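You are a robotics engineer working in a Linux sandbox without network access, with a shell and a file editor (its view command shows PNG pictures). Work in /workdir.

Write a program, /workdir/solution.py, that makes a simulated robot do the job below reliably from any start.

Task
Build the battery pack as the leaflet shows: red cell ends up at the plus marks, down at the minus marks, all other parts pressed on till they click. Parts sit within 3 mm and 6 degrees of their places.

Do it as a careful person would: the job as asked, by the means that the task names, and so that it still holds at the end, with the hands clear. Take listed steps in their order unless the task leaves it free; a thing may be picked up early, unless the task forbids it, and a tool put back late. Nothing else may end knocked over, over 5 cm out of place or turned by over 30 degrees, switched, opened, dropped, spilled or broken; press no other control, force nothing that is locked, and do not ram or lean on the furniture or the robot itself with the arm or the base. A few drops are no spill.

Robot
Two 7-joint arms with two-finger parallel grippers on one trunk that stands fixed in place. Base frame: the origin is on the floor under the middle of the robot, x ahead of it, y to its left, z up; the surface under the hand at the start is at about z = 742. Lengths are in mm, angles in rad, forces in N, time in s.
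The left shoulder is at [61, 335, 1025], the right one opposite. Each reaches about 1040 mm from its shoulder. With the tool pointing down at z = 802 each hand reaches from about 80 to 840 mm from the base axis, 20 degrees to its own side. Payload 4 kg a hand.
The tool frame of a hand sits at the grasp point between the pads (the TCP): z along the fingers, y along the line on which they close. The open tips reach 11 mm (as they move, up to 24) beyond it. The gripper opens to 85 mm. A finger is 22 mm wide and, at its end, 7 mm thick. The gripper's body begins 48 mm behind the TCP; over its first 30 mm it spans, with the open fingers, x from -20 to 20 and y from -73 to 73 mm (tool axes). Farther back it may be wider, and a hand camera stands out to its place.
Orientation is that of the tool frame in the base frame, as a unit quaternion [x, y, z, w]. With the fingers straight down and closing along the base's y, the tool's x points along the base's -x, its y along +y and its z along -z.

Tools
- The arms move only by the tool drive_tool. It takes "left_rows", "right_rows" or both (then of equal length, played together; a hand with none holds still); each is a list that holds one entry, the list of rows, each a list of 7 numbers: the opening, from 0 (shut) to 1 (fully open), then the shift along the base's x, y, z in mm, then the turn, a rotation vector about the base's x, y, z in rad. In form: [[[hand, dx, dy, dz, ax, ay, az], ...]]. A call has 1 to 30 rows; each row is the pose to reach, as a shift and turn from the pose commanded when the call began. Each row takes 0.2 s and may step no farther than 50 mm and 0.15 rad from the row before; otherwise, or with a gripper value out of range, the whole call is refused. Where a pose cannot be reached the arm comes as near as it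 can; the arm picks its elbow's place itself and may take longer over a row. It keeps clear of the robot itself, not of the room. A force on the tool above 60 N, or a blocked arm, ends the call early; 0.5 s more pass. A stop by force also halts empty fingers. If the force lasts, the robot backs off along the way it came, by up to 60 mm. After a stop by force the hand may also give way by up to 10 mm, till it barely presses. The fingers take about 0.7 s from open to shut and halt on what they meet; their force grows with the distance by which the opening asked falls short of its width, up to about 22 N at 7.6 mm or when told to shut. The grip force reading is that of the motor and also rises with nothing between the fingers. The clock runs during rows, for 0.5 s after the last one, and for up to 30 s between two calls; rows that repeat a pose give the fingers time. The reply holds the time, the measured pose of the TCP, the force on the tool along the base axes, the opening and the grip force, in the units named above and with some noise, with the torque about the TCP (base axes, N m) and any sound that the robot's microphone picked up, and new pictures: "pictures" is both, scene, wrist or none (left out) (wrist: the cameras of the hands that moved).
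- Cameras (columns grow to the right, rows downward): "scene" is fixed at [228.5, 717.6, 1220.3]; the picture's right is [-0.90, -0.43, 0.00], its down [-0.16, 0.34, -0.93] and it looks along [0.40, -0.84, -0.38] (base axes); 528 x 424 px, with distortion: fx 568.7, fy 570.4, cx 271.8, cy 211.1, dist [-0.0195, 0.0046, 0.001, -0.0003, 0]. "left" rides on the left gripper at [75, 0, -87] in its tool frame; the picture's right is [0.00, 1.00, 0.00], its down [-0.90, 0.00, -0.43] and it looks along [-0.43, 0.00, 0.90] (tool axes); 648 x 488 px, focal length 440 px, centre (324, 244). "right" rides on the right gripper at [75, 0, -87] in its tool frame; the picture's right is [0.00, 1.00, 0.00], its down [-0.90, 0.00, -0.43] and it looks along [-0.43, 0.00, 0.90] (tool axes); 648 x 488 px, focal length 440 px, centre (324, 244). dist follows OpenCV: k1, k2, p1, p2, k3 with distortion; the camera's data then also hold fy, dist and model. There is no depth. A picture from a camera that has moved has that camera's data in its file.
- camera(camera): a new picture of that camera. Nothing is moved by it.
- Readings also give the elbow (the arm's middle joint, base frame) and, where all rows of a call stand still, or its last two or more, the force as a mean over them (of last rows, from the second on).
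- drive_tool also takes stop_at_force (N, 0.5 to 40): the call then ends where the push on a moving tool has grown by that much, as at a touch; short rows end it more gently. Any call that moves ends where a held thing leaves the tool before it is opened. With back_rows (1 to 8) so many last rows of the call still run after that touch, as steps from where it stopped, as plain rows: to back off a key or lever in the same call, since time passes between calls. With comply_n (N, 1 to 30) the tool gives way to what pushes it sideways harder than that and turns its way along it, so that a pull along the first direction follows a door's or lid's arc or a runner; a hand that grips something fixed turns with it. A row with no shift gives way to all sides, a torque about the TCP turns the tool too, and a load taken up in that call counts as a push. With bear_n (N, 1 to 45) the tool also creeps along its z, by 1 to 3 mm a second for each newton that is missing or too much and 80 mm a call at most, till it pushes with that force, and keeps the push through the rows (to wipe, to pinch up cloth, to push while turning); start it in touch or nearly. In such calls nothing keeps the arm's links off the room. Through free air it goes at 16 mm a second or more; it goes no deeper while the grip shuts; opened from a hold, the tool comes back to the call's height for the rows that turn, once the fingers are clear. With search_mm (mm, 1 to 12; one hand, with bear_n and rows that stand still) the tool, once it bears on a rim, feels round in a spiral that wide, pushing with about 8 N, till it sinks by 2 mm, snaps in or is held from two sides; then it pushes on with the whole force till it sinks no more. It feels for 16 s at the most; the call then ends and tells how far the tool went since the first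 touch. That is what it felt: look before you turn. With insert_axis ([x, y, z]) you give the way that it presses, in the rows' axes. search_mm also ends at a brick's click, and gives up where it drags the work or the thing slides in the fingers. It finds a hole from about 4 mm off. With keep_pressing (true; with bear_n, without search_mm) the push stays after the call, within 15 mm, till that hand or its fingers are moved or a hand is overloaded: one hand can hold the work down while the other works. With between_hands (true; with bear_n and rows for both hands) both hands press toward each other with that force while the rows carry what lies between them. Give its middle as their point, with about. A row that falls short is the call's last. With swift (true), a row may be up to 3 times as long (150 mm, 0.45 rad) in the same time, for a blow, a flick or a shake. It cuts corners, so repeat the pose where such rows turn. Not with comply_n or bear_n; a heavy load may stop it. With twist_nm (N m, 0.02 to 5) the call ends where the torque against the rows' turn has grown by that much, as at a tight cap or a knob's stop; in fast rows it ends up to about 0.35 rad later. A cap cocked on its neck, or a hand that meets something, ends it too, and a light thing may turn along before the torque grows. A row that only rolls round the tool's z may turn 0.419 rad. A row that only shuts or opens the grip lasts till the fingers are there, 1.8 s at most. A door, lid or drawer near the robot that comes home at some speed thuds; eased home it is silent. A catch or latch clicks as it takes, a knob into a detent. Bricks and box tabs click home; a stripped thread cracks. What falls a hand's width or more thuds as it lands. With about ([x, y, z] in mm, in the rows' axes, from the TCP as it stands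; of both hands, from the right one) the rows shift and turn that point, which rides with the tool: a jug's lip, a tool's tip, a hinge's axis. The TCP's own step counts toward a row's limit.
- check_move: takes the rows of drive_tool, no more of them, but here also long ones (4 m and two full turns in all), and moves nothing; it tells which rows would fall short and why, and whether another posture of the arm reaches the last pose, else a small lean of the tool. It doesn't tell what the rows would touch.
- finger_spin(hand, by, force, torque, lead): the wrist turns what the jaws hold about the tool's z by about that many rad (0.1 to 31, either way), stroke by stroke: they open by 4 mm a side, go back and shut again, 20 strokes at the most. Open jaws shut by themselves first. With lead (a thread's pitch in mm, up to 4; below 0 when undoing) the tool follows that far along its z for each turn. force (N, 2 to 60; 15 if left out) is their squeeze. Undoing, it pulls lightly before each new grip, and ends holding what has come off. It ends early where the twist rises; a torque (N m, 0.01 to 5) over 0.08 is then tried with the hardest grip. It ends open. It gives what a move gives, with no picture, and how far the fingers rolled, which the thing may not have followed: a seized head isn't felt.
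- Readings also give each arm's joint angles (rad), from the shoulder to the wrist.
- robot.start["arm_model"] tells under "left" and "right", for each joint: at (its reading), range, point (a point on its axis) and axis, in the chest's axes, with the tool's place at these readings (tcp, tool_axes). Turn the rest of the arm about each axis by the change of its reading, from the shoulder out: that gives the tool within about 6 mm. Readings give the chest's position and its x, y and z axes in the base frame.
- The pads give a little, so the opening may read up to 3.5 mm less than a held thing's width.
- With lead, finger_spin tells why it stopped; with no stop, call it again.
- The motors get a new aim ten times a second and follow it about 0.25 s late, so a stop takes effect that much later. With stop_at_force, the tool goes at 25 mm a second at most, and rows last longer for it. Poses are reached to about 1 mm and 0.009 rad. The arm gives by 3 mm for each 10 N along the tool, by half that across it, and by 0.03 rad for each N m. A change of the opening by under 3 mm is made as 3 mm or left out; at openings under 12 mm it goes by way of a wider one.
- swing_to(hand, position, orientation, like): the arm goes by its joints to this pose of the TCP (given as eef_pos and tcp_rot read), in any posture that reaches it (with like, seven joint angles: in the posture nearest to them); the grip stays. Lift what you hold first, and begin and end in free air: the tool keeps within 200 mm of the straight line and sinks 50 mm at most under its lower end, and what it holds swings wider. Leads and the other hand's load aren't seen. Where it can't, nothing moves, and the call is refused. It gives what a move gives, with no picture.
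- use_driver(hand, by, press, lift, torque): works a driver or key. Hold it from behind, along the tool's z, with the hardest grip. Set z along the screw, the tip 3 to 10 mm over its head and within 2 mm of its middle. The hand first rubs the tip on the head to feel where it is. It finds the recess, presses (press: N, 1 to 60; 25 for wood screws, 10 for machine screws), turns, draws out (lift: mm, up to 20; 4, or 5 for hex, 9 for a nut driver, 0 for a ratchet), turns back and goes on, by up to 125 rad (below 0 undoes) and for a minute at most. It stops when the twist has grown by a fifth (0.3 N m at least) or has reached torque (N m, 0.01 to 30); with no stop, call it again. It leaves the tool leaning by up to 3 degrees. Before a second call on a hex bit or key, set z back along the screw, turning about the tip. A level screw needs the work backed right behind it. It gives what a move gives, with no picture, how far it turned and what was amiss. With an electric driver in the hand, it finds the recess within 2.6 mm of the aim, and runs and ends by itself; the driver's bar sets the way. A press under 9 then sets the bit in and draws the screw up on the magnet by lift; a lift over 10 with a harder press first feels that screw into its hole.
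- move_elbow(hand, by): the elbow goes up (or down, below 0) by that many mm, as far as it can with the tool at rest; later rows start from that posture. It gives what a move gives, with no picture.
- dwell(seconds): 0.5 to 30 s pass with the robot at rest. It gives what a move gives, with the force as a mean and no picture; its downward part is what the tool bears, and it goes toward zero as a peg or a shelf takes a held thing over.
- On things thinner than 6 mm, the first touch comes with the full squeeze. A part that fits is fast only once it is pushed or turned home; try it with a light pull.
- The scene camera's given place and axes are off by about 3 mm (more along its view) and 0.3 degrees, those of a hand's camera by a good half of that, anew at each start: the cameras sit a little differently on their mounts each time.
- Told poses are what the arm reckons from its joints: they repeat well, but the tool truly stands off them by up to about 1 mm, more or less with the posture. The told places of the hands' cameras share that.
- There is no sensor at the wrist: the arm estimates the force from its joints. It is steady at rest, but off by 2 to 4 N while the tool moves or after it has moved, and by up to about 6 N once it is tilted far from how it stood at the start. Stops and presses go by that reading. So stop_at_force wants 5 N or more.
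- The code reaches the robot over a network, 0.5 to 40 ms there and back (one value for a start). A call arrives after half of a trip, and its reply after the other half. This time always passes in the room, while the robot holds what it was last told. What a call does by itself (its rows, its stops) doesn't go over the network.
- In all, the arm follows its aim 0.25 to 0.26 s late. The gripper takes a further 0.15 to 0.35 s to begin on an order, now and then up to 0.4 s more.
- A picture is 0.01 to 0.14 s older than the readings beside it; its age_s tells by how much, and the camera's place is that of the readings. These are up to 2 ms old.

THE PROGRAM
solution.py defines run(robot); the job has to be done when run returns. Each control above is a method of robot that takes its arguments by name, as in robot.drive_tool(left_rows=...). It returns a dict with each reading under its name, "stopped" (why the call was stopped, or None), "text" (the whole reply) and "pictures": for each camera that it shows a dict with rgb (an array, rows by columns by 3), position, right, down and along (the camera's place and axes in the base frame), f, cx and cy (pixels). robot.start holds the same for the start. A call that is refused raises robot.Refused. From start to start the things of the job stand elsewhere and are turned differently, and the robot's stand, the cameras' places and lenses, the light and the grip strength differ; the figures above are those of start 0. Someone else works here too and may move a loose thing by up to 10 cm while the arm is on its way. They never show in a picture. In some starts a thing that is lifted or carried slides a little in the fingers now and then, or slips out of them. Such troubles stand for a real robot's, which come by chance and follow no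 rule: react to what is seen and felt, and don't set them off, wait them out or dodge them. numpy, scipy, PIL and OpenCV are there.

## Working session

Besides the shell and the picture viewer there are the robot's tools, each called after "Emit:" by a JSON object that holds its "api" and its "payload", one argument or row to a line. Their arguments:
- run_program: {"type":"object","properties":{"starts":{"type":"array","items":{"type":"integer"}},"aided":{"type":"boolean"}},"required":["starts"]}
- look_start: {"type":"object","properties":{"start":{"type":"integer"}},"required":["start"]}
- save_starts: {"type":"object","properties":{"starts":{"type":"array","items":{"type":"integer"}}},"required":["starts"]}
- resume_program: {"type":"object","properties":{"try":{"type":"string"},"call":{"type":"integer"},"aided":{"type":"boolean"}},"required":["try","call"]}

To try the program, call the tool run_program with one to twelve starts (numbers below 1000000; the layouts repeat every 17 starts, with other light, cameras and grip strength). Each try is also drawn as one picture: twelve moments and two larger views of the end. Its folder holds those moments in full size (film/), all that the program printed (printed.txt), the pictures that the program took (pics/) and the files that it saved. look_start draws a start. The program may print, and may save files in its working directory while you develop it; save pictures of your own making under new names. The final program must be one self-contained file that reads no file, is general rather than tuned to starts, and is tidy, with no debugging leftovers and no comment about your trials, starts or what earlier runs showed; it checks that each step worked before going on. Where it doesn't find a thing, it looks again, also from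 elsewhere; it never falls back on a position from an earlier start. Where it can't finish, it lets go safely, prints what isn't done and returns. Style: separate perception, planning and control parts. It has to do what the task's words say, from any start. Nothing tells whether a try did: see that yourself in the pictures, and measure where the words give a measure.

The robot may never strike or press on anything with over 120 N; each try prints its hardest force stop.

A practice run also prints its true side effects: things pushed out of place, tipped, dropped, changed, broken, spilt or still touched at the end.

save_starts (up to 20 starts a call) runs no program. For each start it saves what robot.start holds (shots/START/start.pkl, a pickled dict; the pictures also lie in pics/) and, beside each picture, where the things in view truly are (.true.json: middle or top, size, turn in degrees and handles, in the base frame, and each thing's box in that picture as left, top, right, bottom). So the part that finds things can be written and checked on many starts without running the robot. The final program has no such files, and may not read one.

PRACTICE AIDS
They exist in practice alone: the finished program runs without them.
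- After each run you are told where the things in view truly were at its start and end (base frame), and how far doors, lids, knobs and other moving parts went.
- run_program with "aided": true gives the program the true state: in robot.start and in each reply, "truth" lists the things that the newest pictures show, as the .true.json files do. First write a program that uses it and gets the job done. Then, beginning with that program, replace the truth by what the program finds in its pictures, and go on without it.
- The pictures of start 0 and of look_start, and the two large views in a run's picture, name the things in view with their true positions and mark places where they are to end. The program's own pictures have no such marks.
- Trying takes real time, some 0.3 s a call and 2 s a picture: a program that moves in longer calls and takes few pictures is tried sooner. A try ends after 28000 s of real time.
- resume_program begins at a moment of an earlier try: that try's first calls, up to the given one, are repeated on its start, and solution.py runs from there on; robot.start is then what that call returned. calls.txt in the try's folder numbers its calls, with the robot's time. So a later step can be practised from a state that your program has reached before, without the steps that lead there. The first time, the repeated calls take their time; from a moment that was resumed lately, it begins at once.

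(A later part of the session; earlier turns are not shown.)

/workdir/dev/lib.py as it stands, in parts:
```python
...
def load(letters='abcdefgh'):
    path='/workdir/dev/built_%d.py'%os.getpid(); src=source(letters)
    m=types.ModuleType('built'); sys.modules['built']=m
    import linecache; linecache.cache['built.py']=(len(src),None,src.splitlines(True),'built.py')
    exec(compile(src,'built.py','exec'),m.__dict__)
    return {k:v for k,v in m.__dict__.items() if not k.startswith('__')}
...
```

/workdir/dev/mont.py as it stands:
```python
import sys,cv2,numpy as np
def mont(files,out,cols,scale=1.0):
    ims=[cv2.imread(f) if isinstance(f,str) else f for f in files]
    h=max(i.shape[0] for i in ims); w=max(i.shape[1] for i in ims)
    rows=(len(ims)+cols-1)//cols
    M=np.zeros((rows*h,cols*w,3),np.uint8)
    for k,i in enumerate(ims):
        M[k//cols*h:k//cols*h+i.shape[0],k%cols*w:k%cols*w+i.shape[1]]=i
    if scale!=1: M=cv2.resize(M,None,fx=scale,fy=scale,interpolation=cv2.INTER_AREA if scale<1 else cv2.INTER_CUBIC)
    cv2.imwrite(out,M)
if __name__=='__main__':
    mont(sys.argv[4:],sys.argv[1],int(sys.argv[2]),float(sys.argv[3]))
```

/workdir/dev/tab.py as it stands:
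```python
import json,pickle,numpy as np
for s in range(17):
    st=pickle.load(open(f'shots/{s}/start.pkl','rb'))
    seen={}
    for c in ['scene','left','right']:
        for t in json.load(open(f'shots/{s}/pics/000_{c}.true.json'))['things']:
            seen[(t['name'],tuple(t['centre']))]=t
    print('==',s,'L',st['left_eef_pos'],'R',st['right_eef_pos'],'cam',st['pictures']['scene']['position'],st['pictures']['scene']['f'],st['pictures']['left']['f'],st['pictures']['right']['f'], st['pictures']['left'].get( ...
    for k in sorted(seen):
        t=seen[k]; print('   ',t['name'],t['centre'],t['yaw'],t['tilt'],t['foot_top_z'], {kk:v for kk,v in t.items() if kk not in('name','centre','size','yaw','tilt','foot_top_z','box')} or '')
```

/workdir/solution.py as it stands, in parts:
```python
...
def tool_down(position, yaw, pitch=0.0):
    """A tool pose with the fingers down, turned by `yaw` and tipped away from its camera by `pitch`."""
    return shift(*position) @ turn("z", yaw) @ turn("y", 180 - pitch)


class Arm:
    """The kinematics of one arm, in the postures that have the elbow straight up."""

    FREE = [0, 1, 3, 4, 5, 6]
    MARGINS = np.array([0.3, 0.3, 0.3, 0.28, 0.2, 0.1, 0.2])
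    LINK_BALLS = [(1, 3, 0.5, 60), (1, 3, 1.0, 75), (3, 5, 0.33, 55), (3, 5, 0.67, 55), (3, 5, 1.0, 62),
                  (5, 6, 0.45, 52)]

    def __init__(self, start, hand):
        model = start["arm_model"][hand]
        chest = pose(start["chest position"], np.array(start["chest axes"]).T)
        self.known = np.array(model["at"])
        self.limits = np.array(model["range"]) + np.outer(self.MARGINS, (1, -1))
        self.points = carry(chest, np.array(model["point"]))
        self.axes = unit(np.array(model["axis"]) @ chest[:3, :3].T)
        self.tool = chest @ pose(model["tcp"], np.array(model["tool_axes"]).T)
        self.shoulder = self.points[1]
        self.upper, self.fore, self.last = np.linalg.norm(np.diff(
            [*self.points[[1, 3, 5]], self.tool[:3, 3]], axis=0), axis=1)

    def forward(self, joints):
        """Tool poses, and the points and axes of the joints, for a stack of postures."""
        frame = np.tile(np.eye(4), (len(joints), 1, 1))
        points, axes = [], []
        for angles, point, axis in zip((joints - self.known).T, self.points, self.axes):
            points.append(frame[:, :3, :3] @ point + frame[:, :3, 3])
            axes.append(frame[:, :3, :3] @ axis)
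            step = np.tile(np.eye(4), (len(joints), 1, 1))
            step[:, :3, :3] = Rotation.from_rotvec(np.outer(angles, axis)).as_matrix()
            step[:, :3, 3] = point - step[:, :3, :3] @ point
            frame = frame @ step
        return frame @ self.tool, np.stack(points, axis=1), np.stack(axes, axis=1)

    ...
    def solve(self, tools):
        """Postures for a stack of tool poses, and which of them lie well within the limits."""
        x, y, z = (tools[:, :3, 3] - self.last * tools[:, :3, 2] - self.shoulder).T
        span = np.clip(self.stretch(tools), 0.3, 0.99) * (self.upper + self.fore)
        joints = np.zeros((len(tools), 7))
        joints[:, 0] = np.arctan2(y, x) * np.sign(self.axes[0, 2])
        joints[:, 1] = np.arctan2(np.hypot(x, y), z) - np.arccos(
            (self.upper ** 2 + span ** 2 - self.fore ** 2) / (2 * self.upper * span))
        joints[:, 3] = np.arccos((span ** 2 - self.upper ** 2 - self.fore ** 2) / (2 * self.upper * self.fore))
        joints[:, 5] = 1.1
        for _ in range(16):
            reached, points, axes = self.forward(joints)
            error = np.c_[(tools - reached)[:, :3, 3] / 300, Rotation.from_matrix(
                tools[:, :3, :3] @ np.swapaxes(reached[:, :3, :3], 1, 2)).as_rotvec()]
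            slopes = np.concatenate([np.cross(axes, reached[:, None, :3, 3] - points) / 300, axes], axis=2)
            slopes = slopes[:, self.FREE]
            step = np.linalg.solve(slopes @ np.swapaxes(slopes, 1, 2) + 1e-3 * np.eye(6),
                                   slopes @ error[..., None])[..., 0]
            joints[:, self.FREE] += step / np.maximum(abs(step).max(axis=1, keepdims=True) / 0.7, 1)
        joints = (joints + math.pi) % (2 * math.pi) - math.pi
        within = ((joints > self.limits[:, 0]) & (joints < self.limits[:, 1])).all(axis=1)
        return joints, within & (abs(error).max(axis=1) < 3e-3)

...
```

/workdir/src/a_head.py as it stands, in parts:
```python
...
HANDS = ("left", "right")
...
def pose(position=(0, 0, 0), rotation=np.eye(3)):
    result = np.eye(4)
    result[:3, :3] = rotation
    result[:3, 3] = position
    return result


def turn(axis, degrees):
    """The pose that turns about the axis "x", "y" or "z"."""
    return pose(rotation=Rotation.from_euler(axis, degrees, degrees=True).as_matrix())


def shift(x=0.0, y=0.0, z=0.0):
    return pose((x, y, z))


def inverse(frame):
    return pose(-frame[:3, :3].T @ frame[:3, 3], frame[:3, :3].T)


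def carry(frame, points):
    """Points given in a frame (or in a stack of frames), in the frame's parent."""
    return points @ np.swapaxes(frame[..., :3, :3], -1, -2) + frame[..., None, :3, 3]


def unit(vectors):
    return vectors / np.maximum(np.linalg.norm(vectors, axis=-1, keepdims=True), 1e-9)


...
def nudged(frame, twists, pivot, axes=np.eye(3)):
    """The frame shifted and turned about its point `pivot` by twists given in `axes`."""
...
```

View /workdir/start0/pics/000_scene.png

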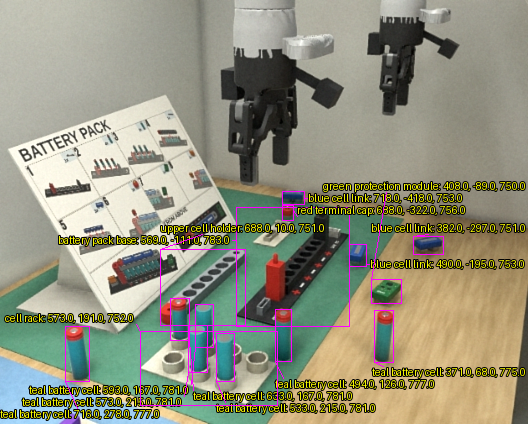

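```bash
cd /workdir && python dev/tab.py | head -150; ls runs; cat dev/d1.py; cat dev/xlib.py
```

```text
== 0 L [535.0, 93.7, 1001.4] R [463.0, -284.1, 1017.9] cam [ 228.5  717.6 1220.3] 568.7 439.8 439.8 None [0.1, -0.0, 1024.7]
    battery pack base [569.0, -111.0, 783.0] -89.0 0 [742.0, 825.0] 
    blue cell link [382.0, -297.0, 751.0] 46.0 0 [740.0, 763.0] 
    blue cell link [490.0, -195.0, 753.0] 97.0 0 [742.0, 765.0] 
    blue cell link [718.0, -418.0, 753.0] 19.0 0 [742.0, 765.0] 
    cell rack [573.0, 191.0, 752.0] 0.0 0 [742.0, 762.0] 
    green protection module [408.0, -89.0, 750.0] 169.0 0 [740.0, 760.0] 
    orange blade fuse [617.0, -342.0, 747.0] -160.0 88 [741.0, 753.0] 
    red terminal cap [688.0, -322.0, 756.0] 62.0 0 [742.0, 771.0] 
    teal battery cell [371.0, 68.0, 775.0] 99.0 0 [740.0, 810.0] 
    teal battery cell [494.0, 126.0, 777.0] 106.0 0 [742.0, 812.0] 
    teal battery cell [533.0, 215.0, 781.0] -90.0 180 [746.0, 816.0] 
    teal battery cell [573.0, 215.0, 781.0] -90.0 180 [746.0, 816.0] 
    teal battery cell [593.0, 167.0, 781.0] -90.0 180 [746.0, 816.0] 
    teal battery cell [633.0, 167.0, 781.0] -90.0 0 [746.0, 816.0] 
    teal battery cell [716.0, 278.0, 777.0] -76.0 0 [742.0, 812.0] 
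    upper cell holder [688.0, 10.0, 751.0] -89.0 0 [742.0, 760.0] 
== 1 L [442.3, 125.1, 1085.5] R [482.2, -319.3, 1097.1] cam [ 316.7  -88.2 1740.6] 493.2 439.8 439.8 None [0.2, -0.1, 1024.9]
    battery pack base [568.0, -72.0, 783.0] -90.0 0 [742.0, 825.0] 
    blue cell link [406.0, -258.0, 751.0] 19.0 0 [740.0, 763.0] 
    blue cell link [552.0, -294.0, 753.0] -115.0 0 [742.0, 765.0] 
    blue cell link [751.0, -302.0, 753.0] 168.0 0 [742.0, 765.0] 
    cell rack [573.0, 191.0, 752.0] 0.0 0 [742.0, 762.0] 
    green protection module [659.0, -96.0, 752.0] -107.0 0 [742.0, 762.0] 
    orange blade fuse [425.0, -311.0, 745.0] -27.0 88 [739.0, 751.0] 
    red terminal cap [651.0, -341.0, 756.0] 25.0 0 [742.0, 771.0] 
    teal battery cell [497.0, 135.0, 777.0] 168.0 0 [742.0, 812.0] 
    teal battery cell [533.0, 215.0, 781.0] -90.0 180 [746.0, 816.0] 
    teal battery cell [553.0, 167.0, 781.0] -90.0 0 [746.0, 816.0] 
    teal battery cell [573.0, 215.0, 781.0] -90.0 180 [746.0, 816.0] 
    teal battery cell [593.0, 167.0, 781.0] -90.0 180 [746.0, 816.0] 
    teal battery cell [640.0, 115.0, 777.0] 52.0 0 [742.0, 812.0] 
    teal battery cell [773.0, 255.0, 777.0] 160.0 0 [742.0, 812.0] 
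    upper cell holder [434.0, -77.0, 749.0] -86.0 0 [740.0, 758.0] 
== 2 L [453.4, 76.2, 1065.1] R [436.8, -323.6, 1080.1] cam [ 315.9  -74.1 1783.4] 425.1 439.8 439.8 None [-0.2, -0.2, 1024.8]
    battery pack base [672.0, -180.0, 783.0] -90.0 0 [742.0, 825.0] 
    blue cell link [449.0, -233.0, 751.0] 109.0 0 [740.0, 763.0] 
    blue cell link [509.0, -109.0, 751.0] -17.0 0 [740.0, 763.0] 
    blue cell link [590.0, -354.0, 753.0] 135.0 0 [742.0, 765.0] 
    cell rack [667.0, 102.0, 752.0] 2.0 0 [742.0, 762.0] 
    green protection module [698.0, -442.0, 752.0] 123.0 0 [742.0, 762.0] 
    orange blade fuse [617.0, -443.0, 747.0] -55.0 88 [741.0, 753.0] 
    red terminal cap [595.0, -138.0, 756.0] -54.0 0 [742.0, 771.0] 
    teal battery cell [587.0, -87.0, 777.0] 118.0 0 [742.0, 812.0] 
    teal battery cell [626.0, 125.0, 781.0] -88.0 180 [746.0, 816.0] 
    teal battery cell [648.0, 78.0, 781.0] -88.0 0 [746.0, 816.0] 
    teal battery cell [666.0, 126.0, 781.0] -88.0 180 [746.0, 816.0] 
    teal battery cell [687.0, 79.0, 781.0] -88.0 180 [746.0, 816.0] 
    teal battery cell [757.0, 35.0, 777.0] -149.0 0 [742.0, 812.0] 
    teal battery cell [802.0, 103.0, 777.0] -14.0 0 [742.0, 812.0] 
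    upper cell holder [773.0, -130.0, 751.0] -81.0 0 [742.0, 760.0] 
== 3 L [488.3, 238.4, 1067.9] R [432.8, -157.2, 1054.0] cam [  62.   412.2 1627.4] 568.7 439.8 439.8 None [0.0, 0.1, 1024.9]
    battery pack base [561.0, -113.0, 783.0] -95.0 0 [742.0, 825.0] 
    blue cell link [387.0, -30.0, 751.0] -56.0 0 [740.0, 763.0] 
    blue cell link [568.0, -378.0, 753.0] -2.0 0 [742.0, 765.0] 
    blue cell link [810.0, -367.0, 753.0] 85.0 0 [742.0, 765.0] 
    green protection module [411.0, -344.0, 750.0] 149.0 0 [740.0, 760.0] 
    orange blade fuse [362.0, -207.0, 745.0] -23.0 88 [739.0, 751.0] 
    red terminal cap [477.0, -162.0, 756.0] 128.0 0 [742.0, 771.0] 
    teal battery cell [551.0, 240.0, 781.0] -94.0 180 [746.0, 816.0] 
    teal battery cell [568.0, 191.0, 781.0] -94.0 0 [746.0, 816.0] 
    teal battery cell [579.0, 103.0, 777.0] 121.0 0 [742.0, 812.0] 
    teal battery cell [591.0, 238.0, 781.0] -94.0 180 [746.0, 816.0] 
    teal battery cell [608.0, 188.0, 781.0] -94.0 180 [746.0, 816.0] 
    teal battery cell [662.0, 238.0, 781.0] 35.0 0 [746.0, 816.0] 
    teal battery cell [759.0, 192.0, 777.0] -148.0 0 [742.0, 812.0] 
    upper cell holder [685.0, 3.0, 751.0] -87.0 0 [742.0, 760.0] 
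    white spacer bar [533.0, 336.0, 754.0] -93.0 0 [742.0, 766.0] 
== 4 L [500.4, 210.2, 1010.8] R [405.2, -217.1, 1089.0] cam [ 312.   681.5 1339.4] 505.0 439.8 439.8 None [-0.0, -0.1, 1024.8]
    battery pack base [615.0, -113.0, 783.0] -92.0 0 [742.0, 825.0] 
    blue cell link [373.0, -231.0, 751.0] 130.0 0 [740.0, 763.0] 
    blue cell link [430.0, -162.0, 751.0] 168.0 0 [740.0, 763.0] 
    blue cell link [642.0, -343.0, 753.0] 100.0 0 [742.0, 765.0] 
    green protection module [562.0, -376.0, 752.0] -14.0 0 [742.0, 762.0] 
    orange blade fuse [461.0, -289.0, 745.0] -77.0 88 [739.0, 751.0] 
    red terminal cap [542.0, -199.0, 756.0] -69.0 0 [742.0, 771.0] 
    teal battery cell [443.0, 7.0, 775.0] 104.0 0 [740.0, 810.0] 
    teal battery cell [602.0, 170.0, 781.0] -93.0 180 [746.0, 816.0] 
    teal battery cell [620.0, 121.0, 781.0] -93.0 0 [746.0, 816.0] 
    teal battery cell [642.0, 168.0, 781.0] -93.0 180 [746.0, 816.0] 
    teal battery cell [660.0, 119.0, 781.0] -93.0 180 [746.0, 816.0] 
    teal battery cell [700.0, 117.0, 781.0] -93.0 0 [746.0, 816.0] 
    teal battery cell [725.0, 254.0, 777.0] -48.0 0 [742.0, 812.0] 
    upper cell holder [732.0, -59.0, 751.0] -96.0 0 [742.0, 760.0] 
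    white spacer bar [583.0, 286.0, 754.0] -93.0 0 [742.0, 766.0] 
== 5 L [439.9, 136.6, 1057.9] R [411.6, -205.9, 1080.6] cam [ 141.3  834.6 1679.2] 568.7 439.8 439.8 None [0.1, 0.1, 1024.9]
    battery pack base [352.0, 29.0, 781.0] -85.0 0 [740.0, 823.0] 
    blue cell link [420.0, -202.0, 751.0] -131.0 0 [740.0, 763.0] 
    blue cell link [544.0, -146.0, 753.0] -23.0 0 [742.0, 765.0] 
    blue cell link [549.0, -90.0, 753.0] 4.0 0 [742.0, 765.0] 
    cell rack [573.0, 191.0, 752.0] 0.0 0 [742.0, 762.0] 
    green protection module [444.0, -280.0, 751.0] 56.0 4 [739.0, 763.0] 
    orange blade fuse [572.0, -247.0, 748.0] 17.0 75 [738.0, 758.0] 
    red terminal cap [511.0, -348.0, 756.0] -70.0 0 [742.0, 771.0] 
    teal battery cell [512.0, 22.0, 777.0] -100.0 0 [742.0, 812.0] 
    teal battery cell [533.0, 215.0, 781.0] -90.0 180 [746.0, 816.0] 
    teal battery cell [553.0, 167.0, 781.0] -90.0 0 [746.0, 816.0] 
    teal battery cell [558.0, 87.0, 777.0] -45.0 0 [742.0, 812.0] 
    teal battery cell [573.0, 215.0, 781.0] -90.0 180 [746.0, 816.0] 
    teal battery cell [593.0, 167.0, 781.0] -90.0 180 [746.0, 816.0] 
    teal battery cell [736.0, 172.0, 777.0] -6.0 0 [742.0, 812.0] 
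    upper cell holder [659.0, 8.0, 751.0] -93.0 0 [742.0, 760.0] 
== 6 L [447.0, 107.9, 1077.5] R [527.4, -256.3, 1005.6] cam [ 187.5  664.  1440.1] 568.7 439.8 439.8 None [-0.1, 0.0, 1025.1]
    battery pack base [388.0, -23.0, 783.0] -113.0 0 [740.0, 825.0] 
    blue cell link [417.0, -260.0, 751.0] 5.0 0 [740.0, 763.0] 
    blue cell link [582.0, -48.0, 753.0] -29.0 0 [742.0, 765.0] 
    blue cell link [780.0, -334.0, 753.0] -161.0 0 [742.0, 765.0] 
    fuse stand [673.0, -228.0, 750.0] 0.0 0 [742.0, 758.0] 
    green protection module [558.0, -304.0, 752.0] 4.0 0 [742.0, 762.0] 
    orange blade fuse [568.0, -201.0, 747.0] -137.0 88 [741.0, 753.0] 
    red terminal cap [617.0, -306.0, 756.0] 173.0 0 [742.0, 771.0] 
    teal battery cell [527.0, 183.0, 781.0] -89.0 0 [746.0, 816.0] 
    teal battery cell [546.0, 232.0, 781.0] -89.0 180 [746.0, 816.0] 
    teal battery cell [576.0, 111.0, 752.0] -177.0 90 [740.0, 765.0] 
    teal battery cell [586.0, 233.0, 781.0] -89.0 180 [746.0, 816.0] 
    teal battery cell [607.0, 186.0, 781.0] -89.0 180 [746.0, 816.0] 
    teal battery cell [713.0, 87.0, 777.0] 75.0 0 [742.0, 812.0] 
    teal battery cell [721.0, 202.0, 777.0] -87.0 0 [742.0, 812.0] 
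    upper cell holder [668.0, -21.0, 751.0] -90.0 0 [742.0, 760.0] 
== 7 L [488.7, 535.7, 1023.5] R [471.7, -412.8, 1052.6] cam [ 265.1   97.9 1936.7] 499.6 439.8 439.8 None [-0.1, -0.1, 1024.8]
    battery pack base [585.0, -189.0, 783.0] -91.0 0 [742.0, 825.0] 
    blue cell link [481.0, -484.0, 753.0] 90.0 0 [742.0, 765.0] 
    blue cell link [557.0, -469.0, 753.0] 89.0 0 [742.0, 765.0] 
    blue cell link [690.0, -473.0, 753.0] 62.0 0 [742.0, 765.0] 
    bus tap base [548.0, 499.0, 782.0] -90.0 0 [742.0, 822.0] 
    green protection module [490.0, -158.0, 752.0] 163.0 0 [742.0, 762.0] 
    orange blade fuse [812.0, -471.0, 747.0] 45.0 88 [741.0, 753.0] 
    red terminal cap [625.0, -476.0, 756.0] 77.0 0 [742.0, 771.0] 
    teal battery cell [300.0, -46.0, 775.0] 147.0 0 [740.0, 810.0] 
    teal battery cell [533.0, 115.0, 781.0] -90.0 180 [746.0, 816.0] 
    teal battery cell [553.0, 67.0, 781.0] -90.0 0 [746.0, 816.0] 
    teal battery cell [573.0, 115.0, 781.0] -90.0 180 [746.0, 816.0] 
    teal battery cell [593.0, 67.0, 781.0] -90.0 180 [746.0, 816.0] 
    teal battery cell [643.0, 25.0, 777.0] 4.0 0 [742.0, 812.0] 
    teal battery cell [659.0, 177.0, 777.0] -107.0 0 [742.0, 812.0] 
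    upper cell holder [684.0, -138.0, 751.0] -91.0 0 [742.0, 760.0] 
== 8 L [534.7, 96.4, 1010.7] R [442.2, -316.4, 1082.3] cam [  98.2  334.8 1485.6] 483.0 439.8 439.8 None [-0.1, 0.1, 1024.8]
    battery pack base [568.0, -172.0, 783.0] -90.0 0 [742.0, 825.0] 
    blue cell link [404.0, -212.0, 751.0] -168.0 0 [740.0, 763.0] 
    blue cell link [521.0, -438.0, 753.0] 57.0 0 [742.0, 765.0] 
    blue cell link [682.0, -496.0, 753.0] 24.0 0 [742.0, 765.0] 
    cell rack [582.0, 87.0, 752.0] -2.0 0 [742.0, 762.0] 
    green protection module [637.0, -428.0, 752.0] 47.0 0 [742.0, 762.0] 
    orange blade fuse [496.0, -359.0, 747.0] -50.0 88 [741.0, 753.0] 
    red terminal cap [411.0, -384.0, 754.0] -4.0 0 [740.0, 769.0] 
    teal battery cell [496.0, 7.0, 777.0] -129.0 0 [742.0, 812.0] 
    teal battery cell [543.0, 113.0, 781.0] -92.0 180 [746.0, 816.0] 
    teal battery cell [561.0, 64.0, 781.0] -92.0 0 [746.0, 816.0] 
    teal battery cell [583.0, 111.0, 781.0] -92.0 180 [746.0, 816.0] 
    teal battery cell [601.0, 63.0, 781.0] -92.0 180 [746.0, 816.0] 
002_start1
003_start0
004_start0
005_start0
006_start0
007_start0
008_start0
009_start0
010_start0
011_start0
011_start13
012_start0
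012_start1
012_start2
012_start3
012_start4
012_start5
012_start6
012_start7
012_start8
013_start10
013_start11
013_start12
013_start13
013_start14
013_start15
013_start16
013_start9
from lib import *
NAMES={'battery pack base':'base','teal battery cell':'cell','upper cell holder':'holder','blue cell link':'link','red terminal cap':'cap','green protection module':'module','orange blade fuse':'fuse','cell rack':'rack','leaflet':'leaflet','fuse stand':'stand'}
def compare(sc,th):
    out=[]
    for t in th:
        n=NAMES.get(t['name'])
        if not n: continue
        if n=='leaflet':
            e=sc.room.fixtures[2][1][:2,3]-t['centre'][:2]
            if np.linalg.norm(e)>3: out.append(f'leaflet err {e}')
            continue
        c=[x for x in sc.all(n) if x.frame is not None]
        if not c: out.append(f'MISSING {n} {t["centre"]}'); continue
        mid=lambda x: x.middle if n!='leaflet' else carry(x.frame,np.array([[0,0,133.]]))[0]
        x=min(c,key=lambda x:np.linalg.norm(mid(x)-t['centre'])); e=mid(x)-t['centre']
        tilt=np.degrees(np.arccos(np.clip(x.frame[2,2],-1,1)))
        yaw=(np.degrees(np.arctan2(x.frame[1,0],x.frame[0,0]))-t['yaw']+180)%360-180
        if n in('module','rack','stand','holder','base') and abs(yaw)>4: out.append(f'{n} YAW {yaw:.0f}')
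        if np.linalg.norm(e)>3.5 or abs(tilt-t['tilt'])>4: out.append(f'{n} {t["centre"]} err {e} tilt {tilt:.0f}/{t["tilt"]}')
    return out
if __name__=='__main__':
    verbose='-v' in sys.argv
    if not verbose: sys.modules['built'].LOG=lambda *a:None
    for s in [int(a) for a in sys.argv[1:] if a!='-v']:
        views,th,cams=survey(s); t0=time.time(); sc=Scene(views); sc.search(views,sc.things)
        print('==',s,sc.room.mat_low,sc.room.mat_high,'lost',[t.kind.name for t in sc.things if t.frame is None],round(time.time()-t0,1))
        for l in compare(sc,th): print('   ',l)
        pickle.dump([(t.kind.name,t.frame) for t in sc.things],open(f'data/sc{s}.pkl','wb'))
import numpy as np, math, pickle, time
from scipy.spatial.transform import Rotation as Rot
def down(yaw=0.0, pitch=0.0, roll=0.0):
    """yaw deg about base z; pitch>0 tips the fingers forward"""
    R0=np.diag([-1.,1,-1])
    return Rot.from_euler('z',yaw,degrees=True).as_matrix()@Rot.from_euler('x',roll,degrees=True).as_matrix()@Rot.from_euler('y',-pitch,degrees=True).as_matrix()@R0
class X:
    def __init__(s,robot):
        s.r=robot; s.last=robot.start; s.grip={'left':1.0,'right':1.0}; s.n=0; s.log=[]
        s.state=dict(robot.start)
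    def pose(s,h):
        return np.array(s.state[h+'_eef_pos'],float), Rot.from_quat(s.state[h+'_tcp_rot']).as_matrix()
    def upd(s,r):
        s.last=r; s.state.update(r); return r
    def move(s,h,p=None,R=None,g=None,step=45,astep=0.14,hold=0,pictures=None,verbose=False,**kw):
        p0,R0=s.pose(h)
        d=np.zeros(3) if p is None else np.array(p,float)-p0
        rv=np.zeros(3) if R is None else Rot.from_matrix(R@R0.T).as_rotvec()
        return s.rel(h,d,rv,g,step,astep,hold,pictures,verbose,**kw)
    def rel(s,h,d=(0,0,0),rv=(0,0,0),g=None,step=45,astep=0.14,hold=0,pictures=None,verbose=False,**kw):
        d=np.array(d,float); rv=np.array(rv,float)
        if g is not None: s.grip[h]=g
        n=max(1,math.ceil(np.linalg.norm(d)/step),math.ceil(np.linalg.norm(rv)/astep))
        rows=[[s.grip[h],*map(float,d*k/n),*map(float,rv*k/n)] for k in range(1,n+1)]
        rows+= [rows[-1]]*hold
        if pictures: kw['pictures']=pictures
        r=s.upd(s.r.drive_tool(**{h+'_rows':[rows]},**kw))
        if verbose or r['stopped']: print('--',h,d.round(1),rv.round(3),kw,'\n',r['text'])
        return r
    def shot(s,h,tag=''):
        r=s.r.camera(camera=h)
        pic=r['pictures'][h]
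        s.n+=1
        pickle.dump({'pic':pic,'tag':tag,'hand':h,'truth':r.get('truth'),'state':{k:v for k,v in s.state.items() if k not in('pictures','arm_model')}},open(f'shot{s.n:03d}.pkl','wb'))
        return r
    def campos(s,h,target,R,dist):
        al=R@np.array([-0.431,0,0.9023])
        return np.array(target)-al*dist-R@np.array([75,0,-87.])
class Kin:
    def __init__(s,start,h):
        m=start['arm_model'][h]; s.q0=np.array(m['at']); s.pt=np.array(m['point'])+start['chest position']; s.ax=np.array(m['axis']); s.ax/=np.linalg.norm(s.ax,axis=1)[:,None]
        s.tcp=np.array(m['tcp'])+start['chest position']; s.R=np.array(m['tool_axes']).T; s.lim=np.array(m['range'])
    def fk(s,q):
        R=np.eye(3); t=np.zeros(3); P=[];A=[]
        for i in range(7):
            P.append(R@s.pt[i]+t); A.append(R@s.ax[i])
            Q=Rot.from_rotvec(s.ax[i]*(q[i]-s.q0[i])).as_matrix()
            t=t+R@(s.pt[i]-Q@s.pt[i]); R=R@Q
        return R@s.tcp+t,R@s.R,np.array(P),np.array(A)
    def ik(s,q,p,R,n=60,pull=None):
        q=np.array(q,float)
        for _ in range(n):
            pp,RR,P,A=s.fk(q)
            e=np.r_[(p-pp)/1000,Rot.from_matrix(R@RR.T).as_rotvec()]
            J=np.c_[np.cross(A,pp-P)/1000,A].T
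            Ji=J.T@np.linalg.inv(J@J.T+1e-5*np.eye(6))
            dq=Ji@e
            if pull is not None: dq+=(np.eye(7)-Ji@J)@pull(q)
            q+=dq*min(1,0.2/max(1e-9,abs(dq).max()))
        return q
```

```bash
cd /workdir && cat > src/e_arm.py <<'EOF'


# ======================================================================================
# Planning: postures and ways
# ======================================================================================

def tool_down(position, yaw, pitch=0.0):
    """A tool pose with the fingers down, turned by `yaw` and tipped away from its camera by `pitch`."""
    return shift(*position) @ turn("z", yaw) @ turn("y", 180 - pitch)


class Arm:
    """The kinematics of one arm, in the postures that have the elbow straight up."""

    MARGINS = np.array([0.3, 0.3, 0.3, 0.27, 0.5, 0.1, 0.2])
    LINK_BALLS = [(1, 3, 0.5, 60), (1, 3, 1.0, 75), (3, 5, 0.33, 55), (3, 5, 0.67, 55), (3, 5, 1.0, 62)]

    def __init__(self, start, hand):
        model = start["arm_model"][hand]
        chest = pose(start["chest position"], np.array(start["chest axes"]).T)
        self.known = np.array(model["at"])
        self.limits = np.array(model["range"]) + np.outer(self.MARGINS, (1, -1))
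        self.points = carry(chest, np.array(model["point"]))
        self.axes = unit(np.array(model["axis"]) @ chest[:3, :3].T)
        self.tool = chest @ pose(model["tcp"], np.array(model["tool_axes"]).T)
        tool, points, axes = (value[0] for value in self.forward(np.zeros((1, 7))))
        self.signs, self.upright = np.sign(axes.sum(axis=1)), tool[:3, :3]
        self.shoulder = np.r_[points[0, :2], points[1, 2]]
        self.offset = points[5, 1] - points[0, 1]
        self.upper, self.fore, self.last = np.diff([*points[[1, 3, 5], 2], tool[2, 3]])

    def forward(self, joints):
        """Tool poses, and the points and axes of the joints, for a stack of postures."""
        frame = np.tile(np.eye(4), (len(joints), 1, 1))
        points, axes = [], []
        for angles, point, axis in zip((joints - self.known).T, self.points, self.axes):
            points.append(frame[:, :3, :3] @ point + frame[:, :3, 3])
            axes.append(frame[:, :3, :3] @ axis)
            frame = frame @ nudged(np.eye(4), np.outer(angles, np.r_[0, 0, 0, axis]), point)
        return frame @ self.tool, np.stack(points, axis=1), np.stack(axes, axis=1)

    def solve(self, tools):
        """Postures for a stack of tool poses, and which of them lie well within the limits."""
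        x, y, z = (tools[:, :3, 3] - self.last * tools[:, :3, 2] - self.shoulder).T
        out = np.sqrt(np.maximum(x ** 2 + y ** 2 - self.offset ** 2, 1))
        heading = np.arctan2(y, x) - np.arctan2(self.offset, out)
        bend = np.arccos(np.clip((out ** 2 + z ** 2 - self.upper ** 2 - self.fore ** 2)
                                 / (2 * self.upper * self.fore), -1, 1))
        lean = np.arctan2(out, z) - np.arctan2(self.fore * np.sin(bend), self.upper + self.fore * np.cos(bend))
        forearm = Rotation.from_euler("ZY", np.c_[heading, lean + bend]).as_matrix()
        wrist = np.swapaxes(forearm, 1, 2) @ tools[:, :3, :3] @ self.upright.T
        tip = np.arccos(np.clip(wrist[:, 2, 2], -1, 1))
        joints = self.signs * np.c_[heading, lean, np.zeros(len(x)), bend, np.arctan2(wrist[:, 1, 2], wrist[:, 0, 2]),
                                    tip, np.arctan2(wrist[:, 2, 1], -wrist[:, 2, 0])]
        return joints, ((joints > self.limits[:, 0]) & (joints < self.limits[:, 1])).all(axis=1) & (tip > 0.25)

    def room_left(self, joints, fixtures):
        """For a stack of postures: how far the arm's links keep from the fixtures."""
        points = self.forward(joints)[1]
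        middles = np.stack([(1 - share) * points[:, a] + share * points[:, b] for a, b, share, _ in self.LINK_BALLS], 1)
        gaps = [shape.gaps(carry(inverse(frame), middles))[..., shape.bulky].min(axis=-1) for shape, frame in fixtures]
        return (np.min(gaps, axis=0) - [ball[3] for ball in self.LINK_BALLS]).min(axis=1)
EOF
cat > dev/k2.py <<'EOF'
from lib import *
for s in (0,5,11):
  st=pickle.load(open(f'shots/{s}/start.pkl','rb'))
  for h in HANDS:
    a=Arm(st,h); rng=np.random.default_rng(0)
    T=np.array([tool_down((rng.uniform(300,850),rng.uniform(-400,300),rng.uniform(770,1000)),rng.uniform(-180,180),rng.uniform(-50,50)) for _ in range(2000)])
    t0=time.time(); q,ok=a.solve(T); t1=time.time(); F=a.forward(q[ok])[0]
    print(h,a.signs,a.offset,a.upper,a.fore,a.last,ok.mean(),np.abs((F-T[ok])[:,:3,3]).max(0),np.abs((F-T[ok])[:,:3,:3]).max(),t1-t0,time.time()-t1)
EOF
python dev/k2.py; python - <<'EOF'
import pickle,numpy as np
np.set_printoptions(suppress=True,precision=0,linewidth=200)
for s in range(17):
    L=pickle.load(open(f'/workdir/data/sc{s}.pkl','rb'))
    f=dict(L); b=f['base']; h=f['holder']
    print(s,'base',b[:3,3],np.degrees(np.arctan2(b[1,0],b[0,0])).round(),'holder',h[:3,3],np.degrees(np.arctan2(h[1,0],h[0,0])).round(),'fuse',f['fuse'][:3,3],'module',f['module'][:3,3], 'far', max((x[0,3].round(),x[1,3].round(),n) for n,x in L if x is not None and n not in('stand','rack')))
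EOF
```

```text
left [-1.  1.  1.  1.  1.  1.  1.] -1.1593781283049225 420.7232801153075 314.4180414960997 309.5000943165028 0.459 [0.6  0.62 0.48] 0.0006390754651761643 0.002121448516845703 0.002230405807495117
right [ 1.  1. -1.  1. -1.  1. -1.] 1.2086748491116168 420.7840885731068 314.4017413056904 309.50002525142327 0.527 [0.43 0.46 0.28] 0.000812975826838494 0.0018427371978759766 0.0024144649505615234
left [-1.  1.  1.  1.  1.  1.  1.] -1.1916097377931578 420.7947629299531 314.3716599873553 309.50012942916555 0.4585 [0.71 0.81 0.37] 0.0009955613370153486 0.0018854141235351562 0.0021452903747558594
right [ 1.  1. -1.  1. -1.  1. -1.] 1.1806783692754834 420.79851331661143 314.32515021837935 309.50077333308604 0.527 [0.39 0.43 0.34] 0.0008731731449138358 0.0018169879913330078 0.0022530555725097656
left [-1.  1.  1.  1.  1.  1.  1.] -1.208267246884816 420.78802492467753 314.38995921926335 309.5001297859394 0.459 [0.42 0.57 0.34] 0.00023395710647844403 0.0019795894622802734 0.002134084701538086
right [ 1.  1. -1.  1. -1.  1. -1.] 1.2923135937394932 420.7568767158348 314.37871855181515 309.5000409387101 0.527 [0.59 0.65 0.31] 0.0002066311769696183 0.0018589496612548828 0.002240896224975586
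0 base [ 569. -110.  743.] -89.0 holder [687.  11. 742.] -89.0 fuse [ 623. -356.  746.] module [408. -89. 740.] far (np.float64(718.0), np.float64(-417.0), 'link')
1 base [569. -70. 742.] -90.0 holder [436. -76. 740.] -86.0 fuse [ 433. -297.  744.] module [660. -95. 742.] far (np.float64(773.0), np.float64(256.0), 'cell')
2 base [ 672. -180.  742.] -90.0 holder [ 773. -131.  742.] -81.0 fuse [ 631. -437.  746.] module [ 699. -444.  742.] far (np.float64(802.0), np.float64(103.0), 'cell')
3 base [ 560. -113.  742.] -95.0 holder [685.   2. 742.] -87.0 fuse [ 367. -193.  744.] module [ 410. -346.  740.] far (np.float64(809.0), np.float64(-369.0), 'link')
4 base [ 616. -111.  743.] -92.0 holder [733. -59. 742.] -97.0 fuse [ 476. -285.  744.] module [ 562. -376.  742.] far (np.float64(733.0), np.float64(-59.0), 'holder')
5 base [352.  31. 740.] -85.0 holder [659.   8. 742.] -93.0 fuse [ 568. -232.  746.] module [ 444. -280.  740.] far (np.float64(736.0), np.float64(172.0), 'cell')
6 base [387. -24. 740.] -113.0 holder [668. -23. 742.] -90.0 fuse [ 578. -214.  746.] module [ 558. -304.  742.] far (np.float64(780.0), np.float64(-335.0), 'link')
7 base [ 585. -187.  742.] -91.0 holder [ 684. -137.  742.] -91.0 fuse [ 802. -459.  746.] module [ 490. -157.  742.] far (np.float64(802.0), np.float64(-459.0), 'fuse')
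8 base [ 568. -170.  743.] -90.0 holder [372. -82. 740.] -4.0 fuse [ 508. -349.  746.] module [ 638. -428.  742.] far (np.float64(714.0), np.float64(106.0), 'cell')
9 base [397. -72. 741.] -19.0 holder [635. -11. 742.] -93.0 fuse [ 639. -179.  746.] module [ 836. -301.  742.] far (np.float64(836.0), np.float64(-301.0), 'module')
10 base [544. -89. 742.] -96.0 holder [662. -14. 742.] -83.0 fuse [ 753. -304.  746.] module [429.  39. 740.] far (np.float64(753.0), np.float64(-304.0), 'fuse')
11 base [519. -41. 741.] -10.0 holder [765. -44. 742.] -96.0 fuse [ 707. -141.  746.] module [ 829. -440.  742.] far (np.float64(829.0), np.float64(-440.0), 'module')
12 base [582. -54. 742.] -95.0 holder [686. -32. 742.] -86.0 fuse [ 369. -138.  744.] module [ 717. -294.  742.] far (np.float64(717.0), np.float64(-294.0), 'module')
13 base [ 492. -168.  740.] -130.0 holder [803.  -1. 742.] 82.0 fuse [ 742. -309.  746.] module [ 695. -407.  742.] far (np.float64(928.0), np.float64(-328.0), 'link')
14 base [ 643. -173.  742.] 88.0 holder [720. -88. 742.] -92.0 fuse [ 571. -213.  746.] module [451. -81. 740.] far (np.float64(774.0), np.float64(14.0), 'cell')
15 base [ 546. -204.  742.] -88.0 holder [ 432. -116.  740.] 72.0 fuse [ 803. -369.  746.] module [ 669. -136.  742.] far (np.float64(803.0), np.float64(-369.0), 'fuse')
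16 base [667. -71. 742.] -92.0 holder [790. 125. 742.] -88.0 fuse [ 694. -375.  746.] module [ 436. -151.  740.] far (np.float64(790.0), np.float64(125.0), 'holder')
```

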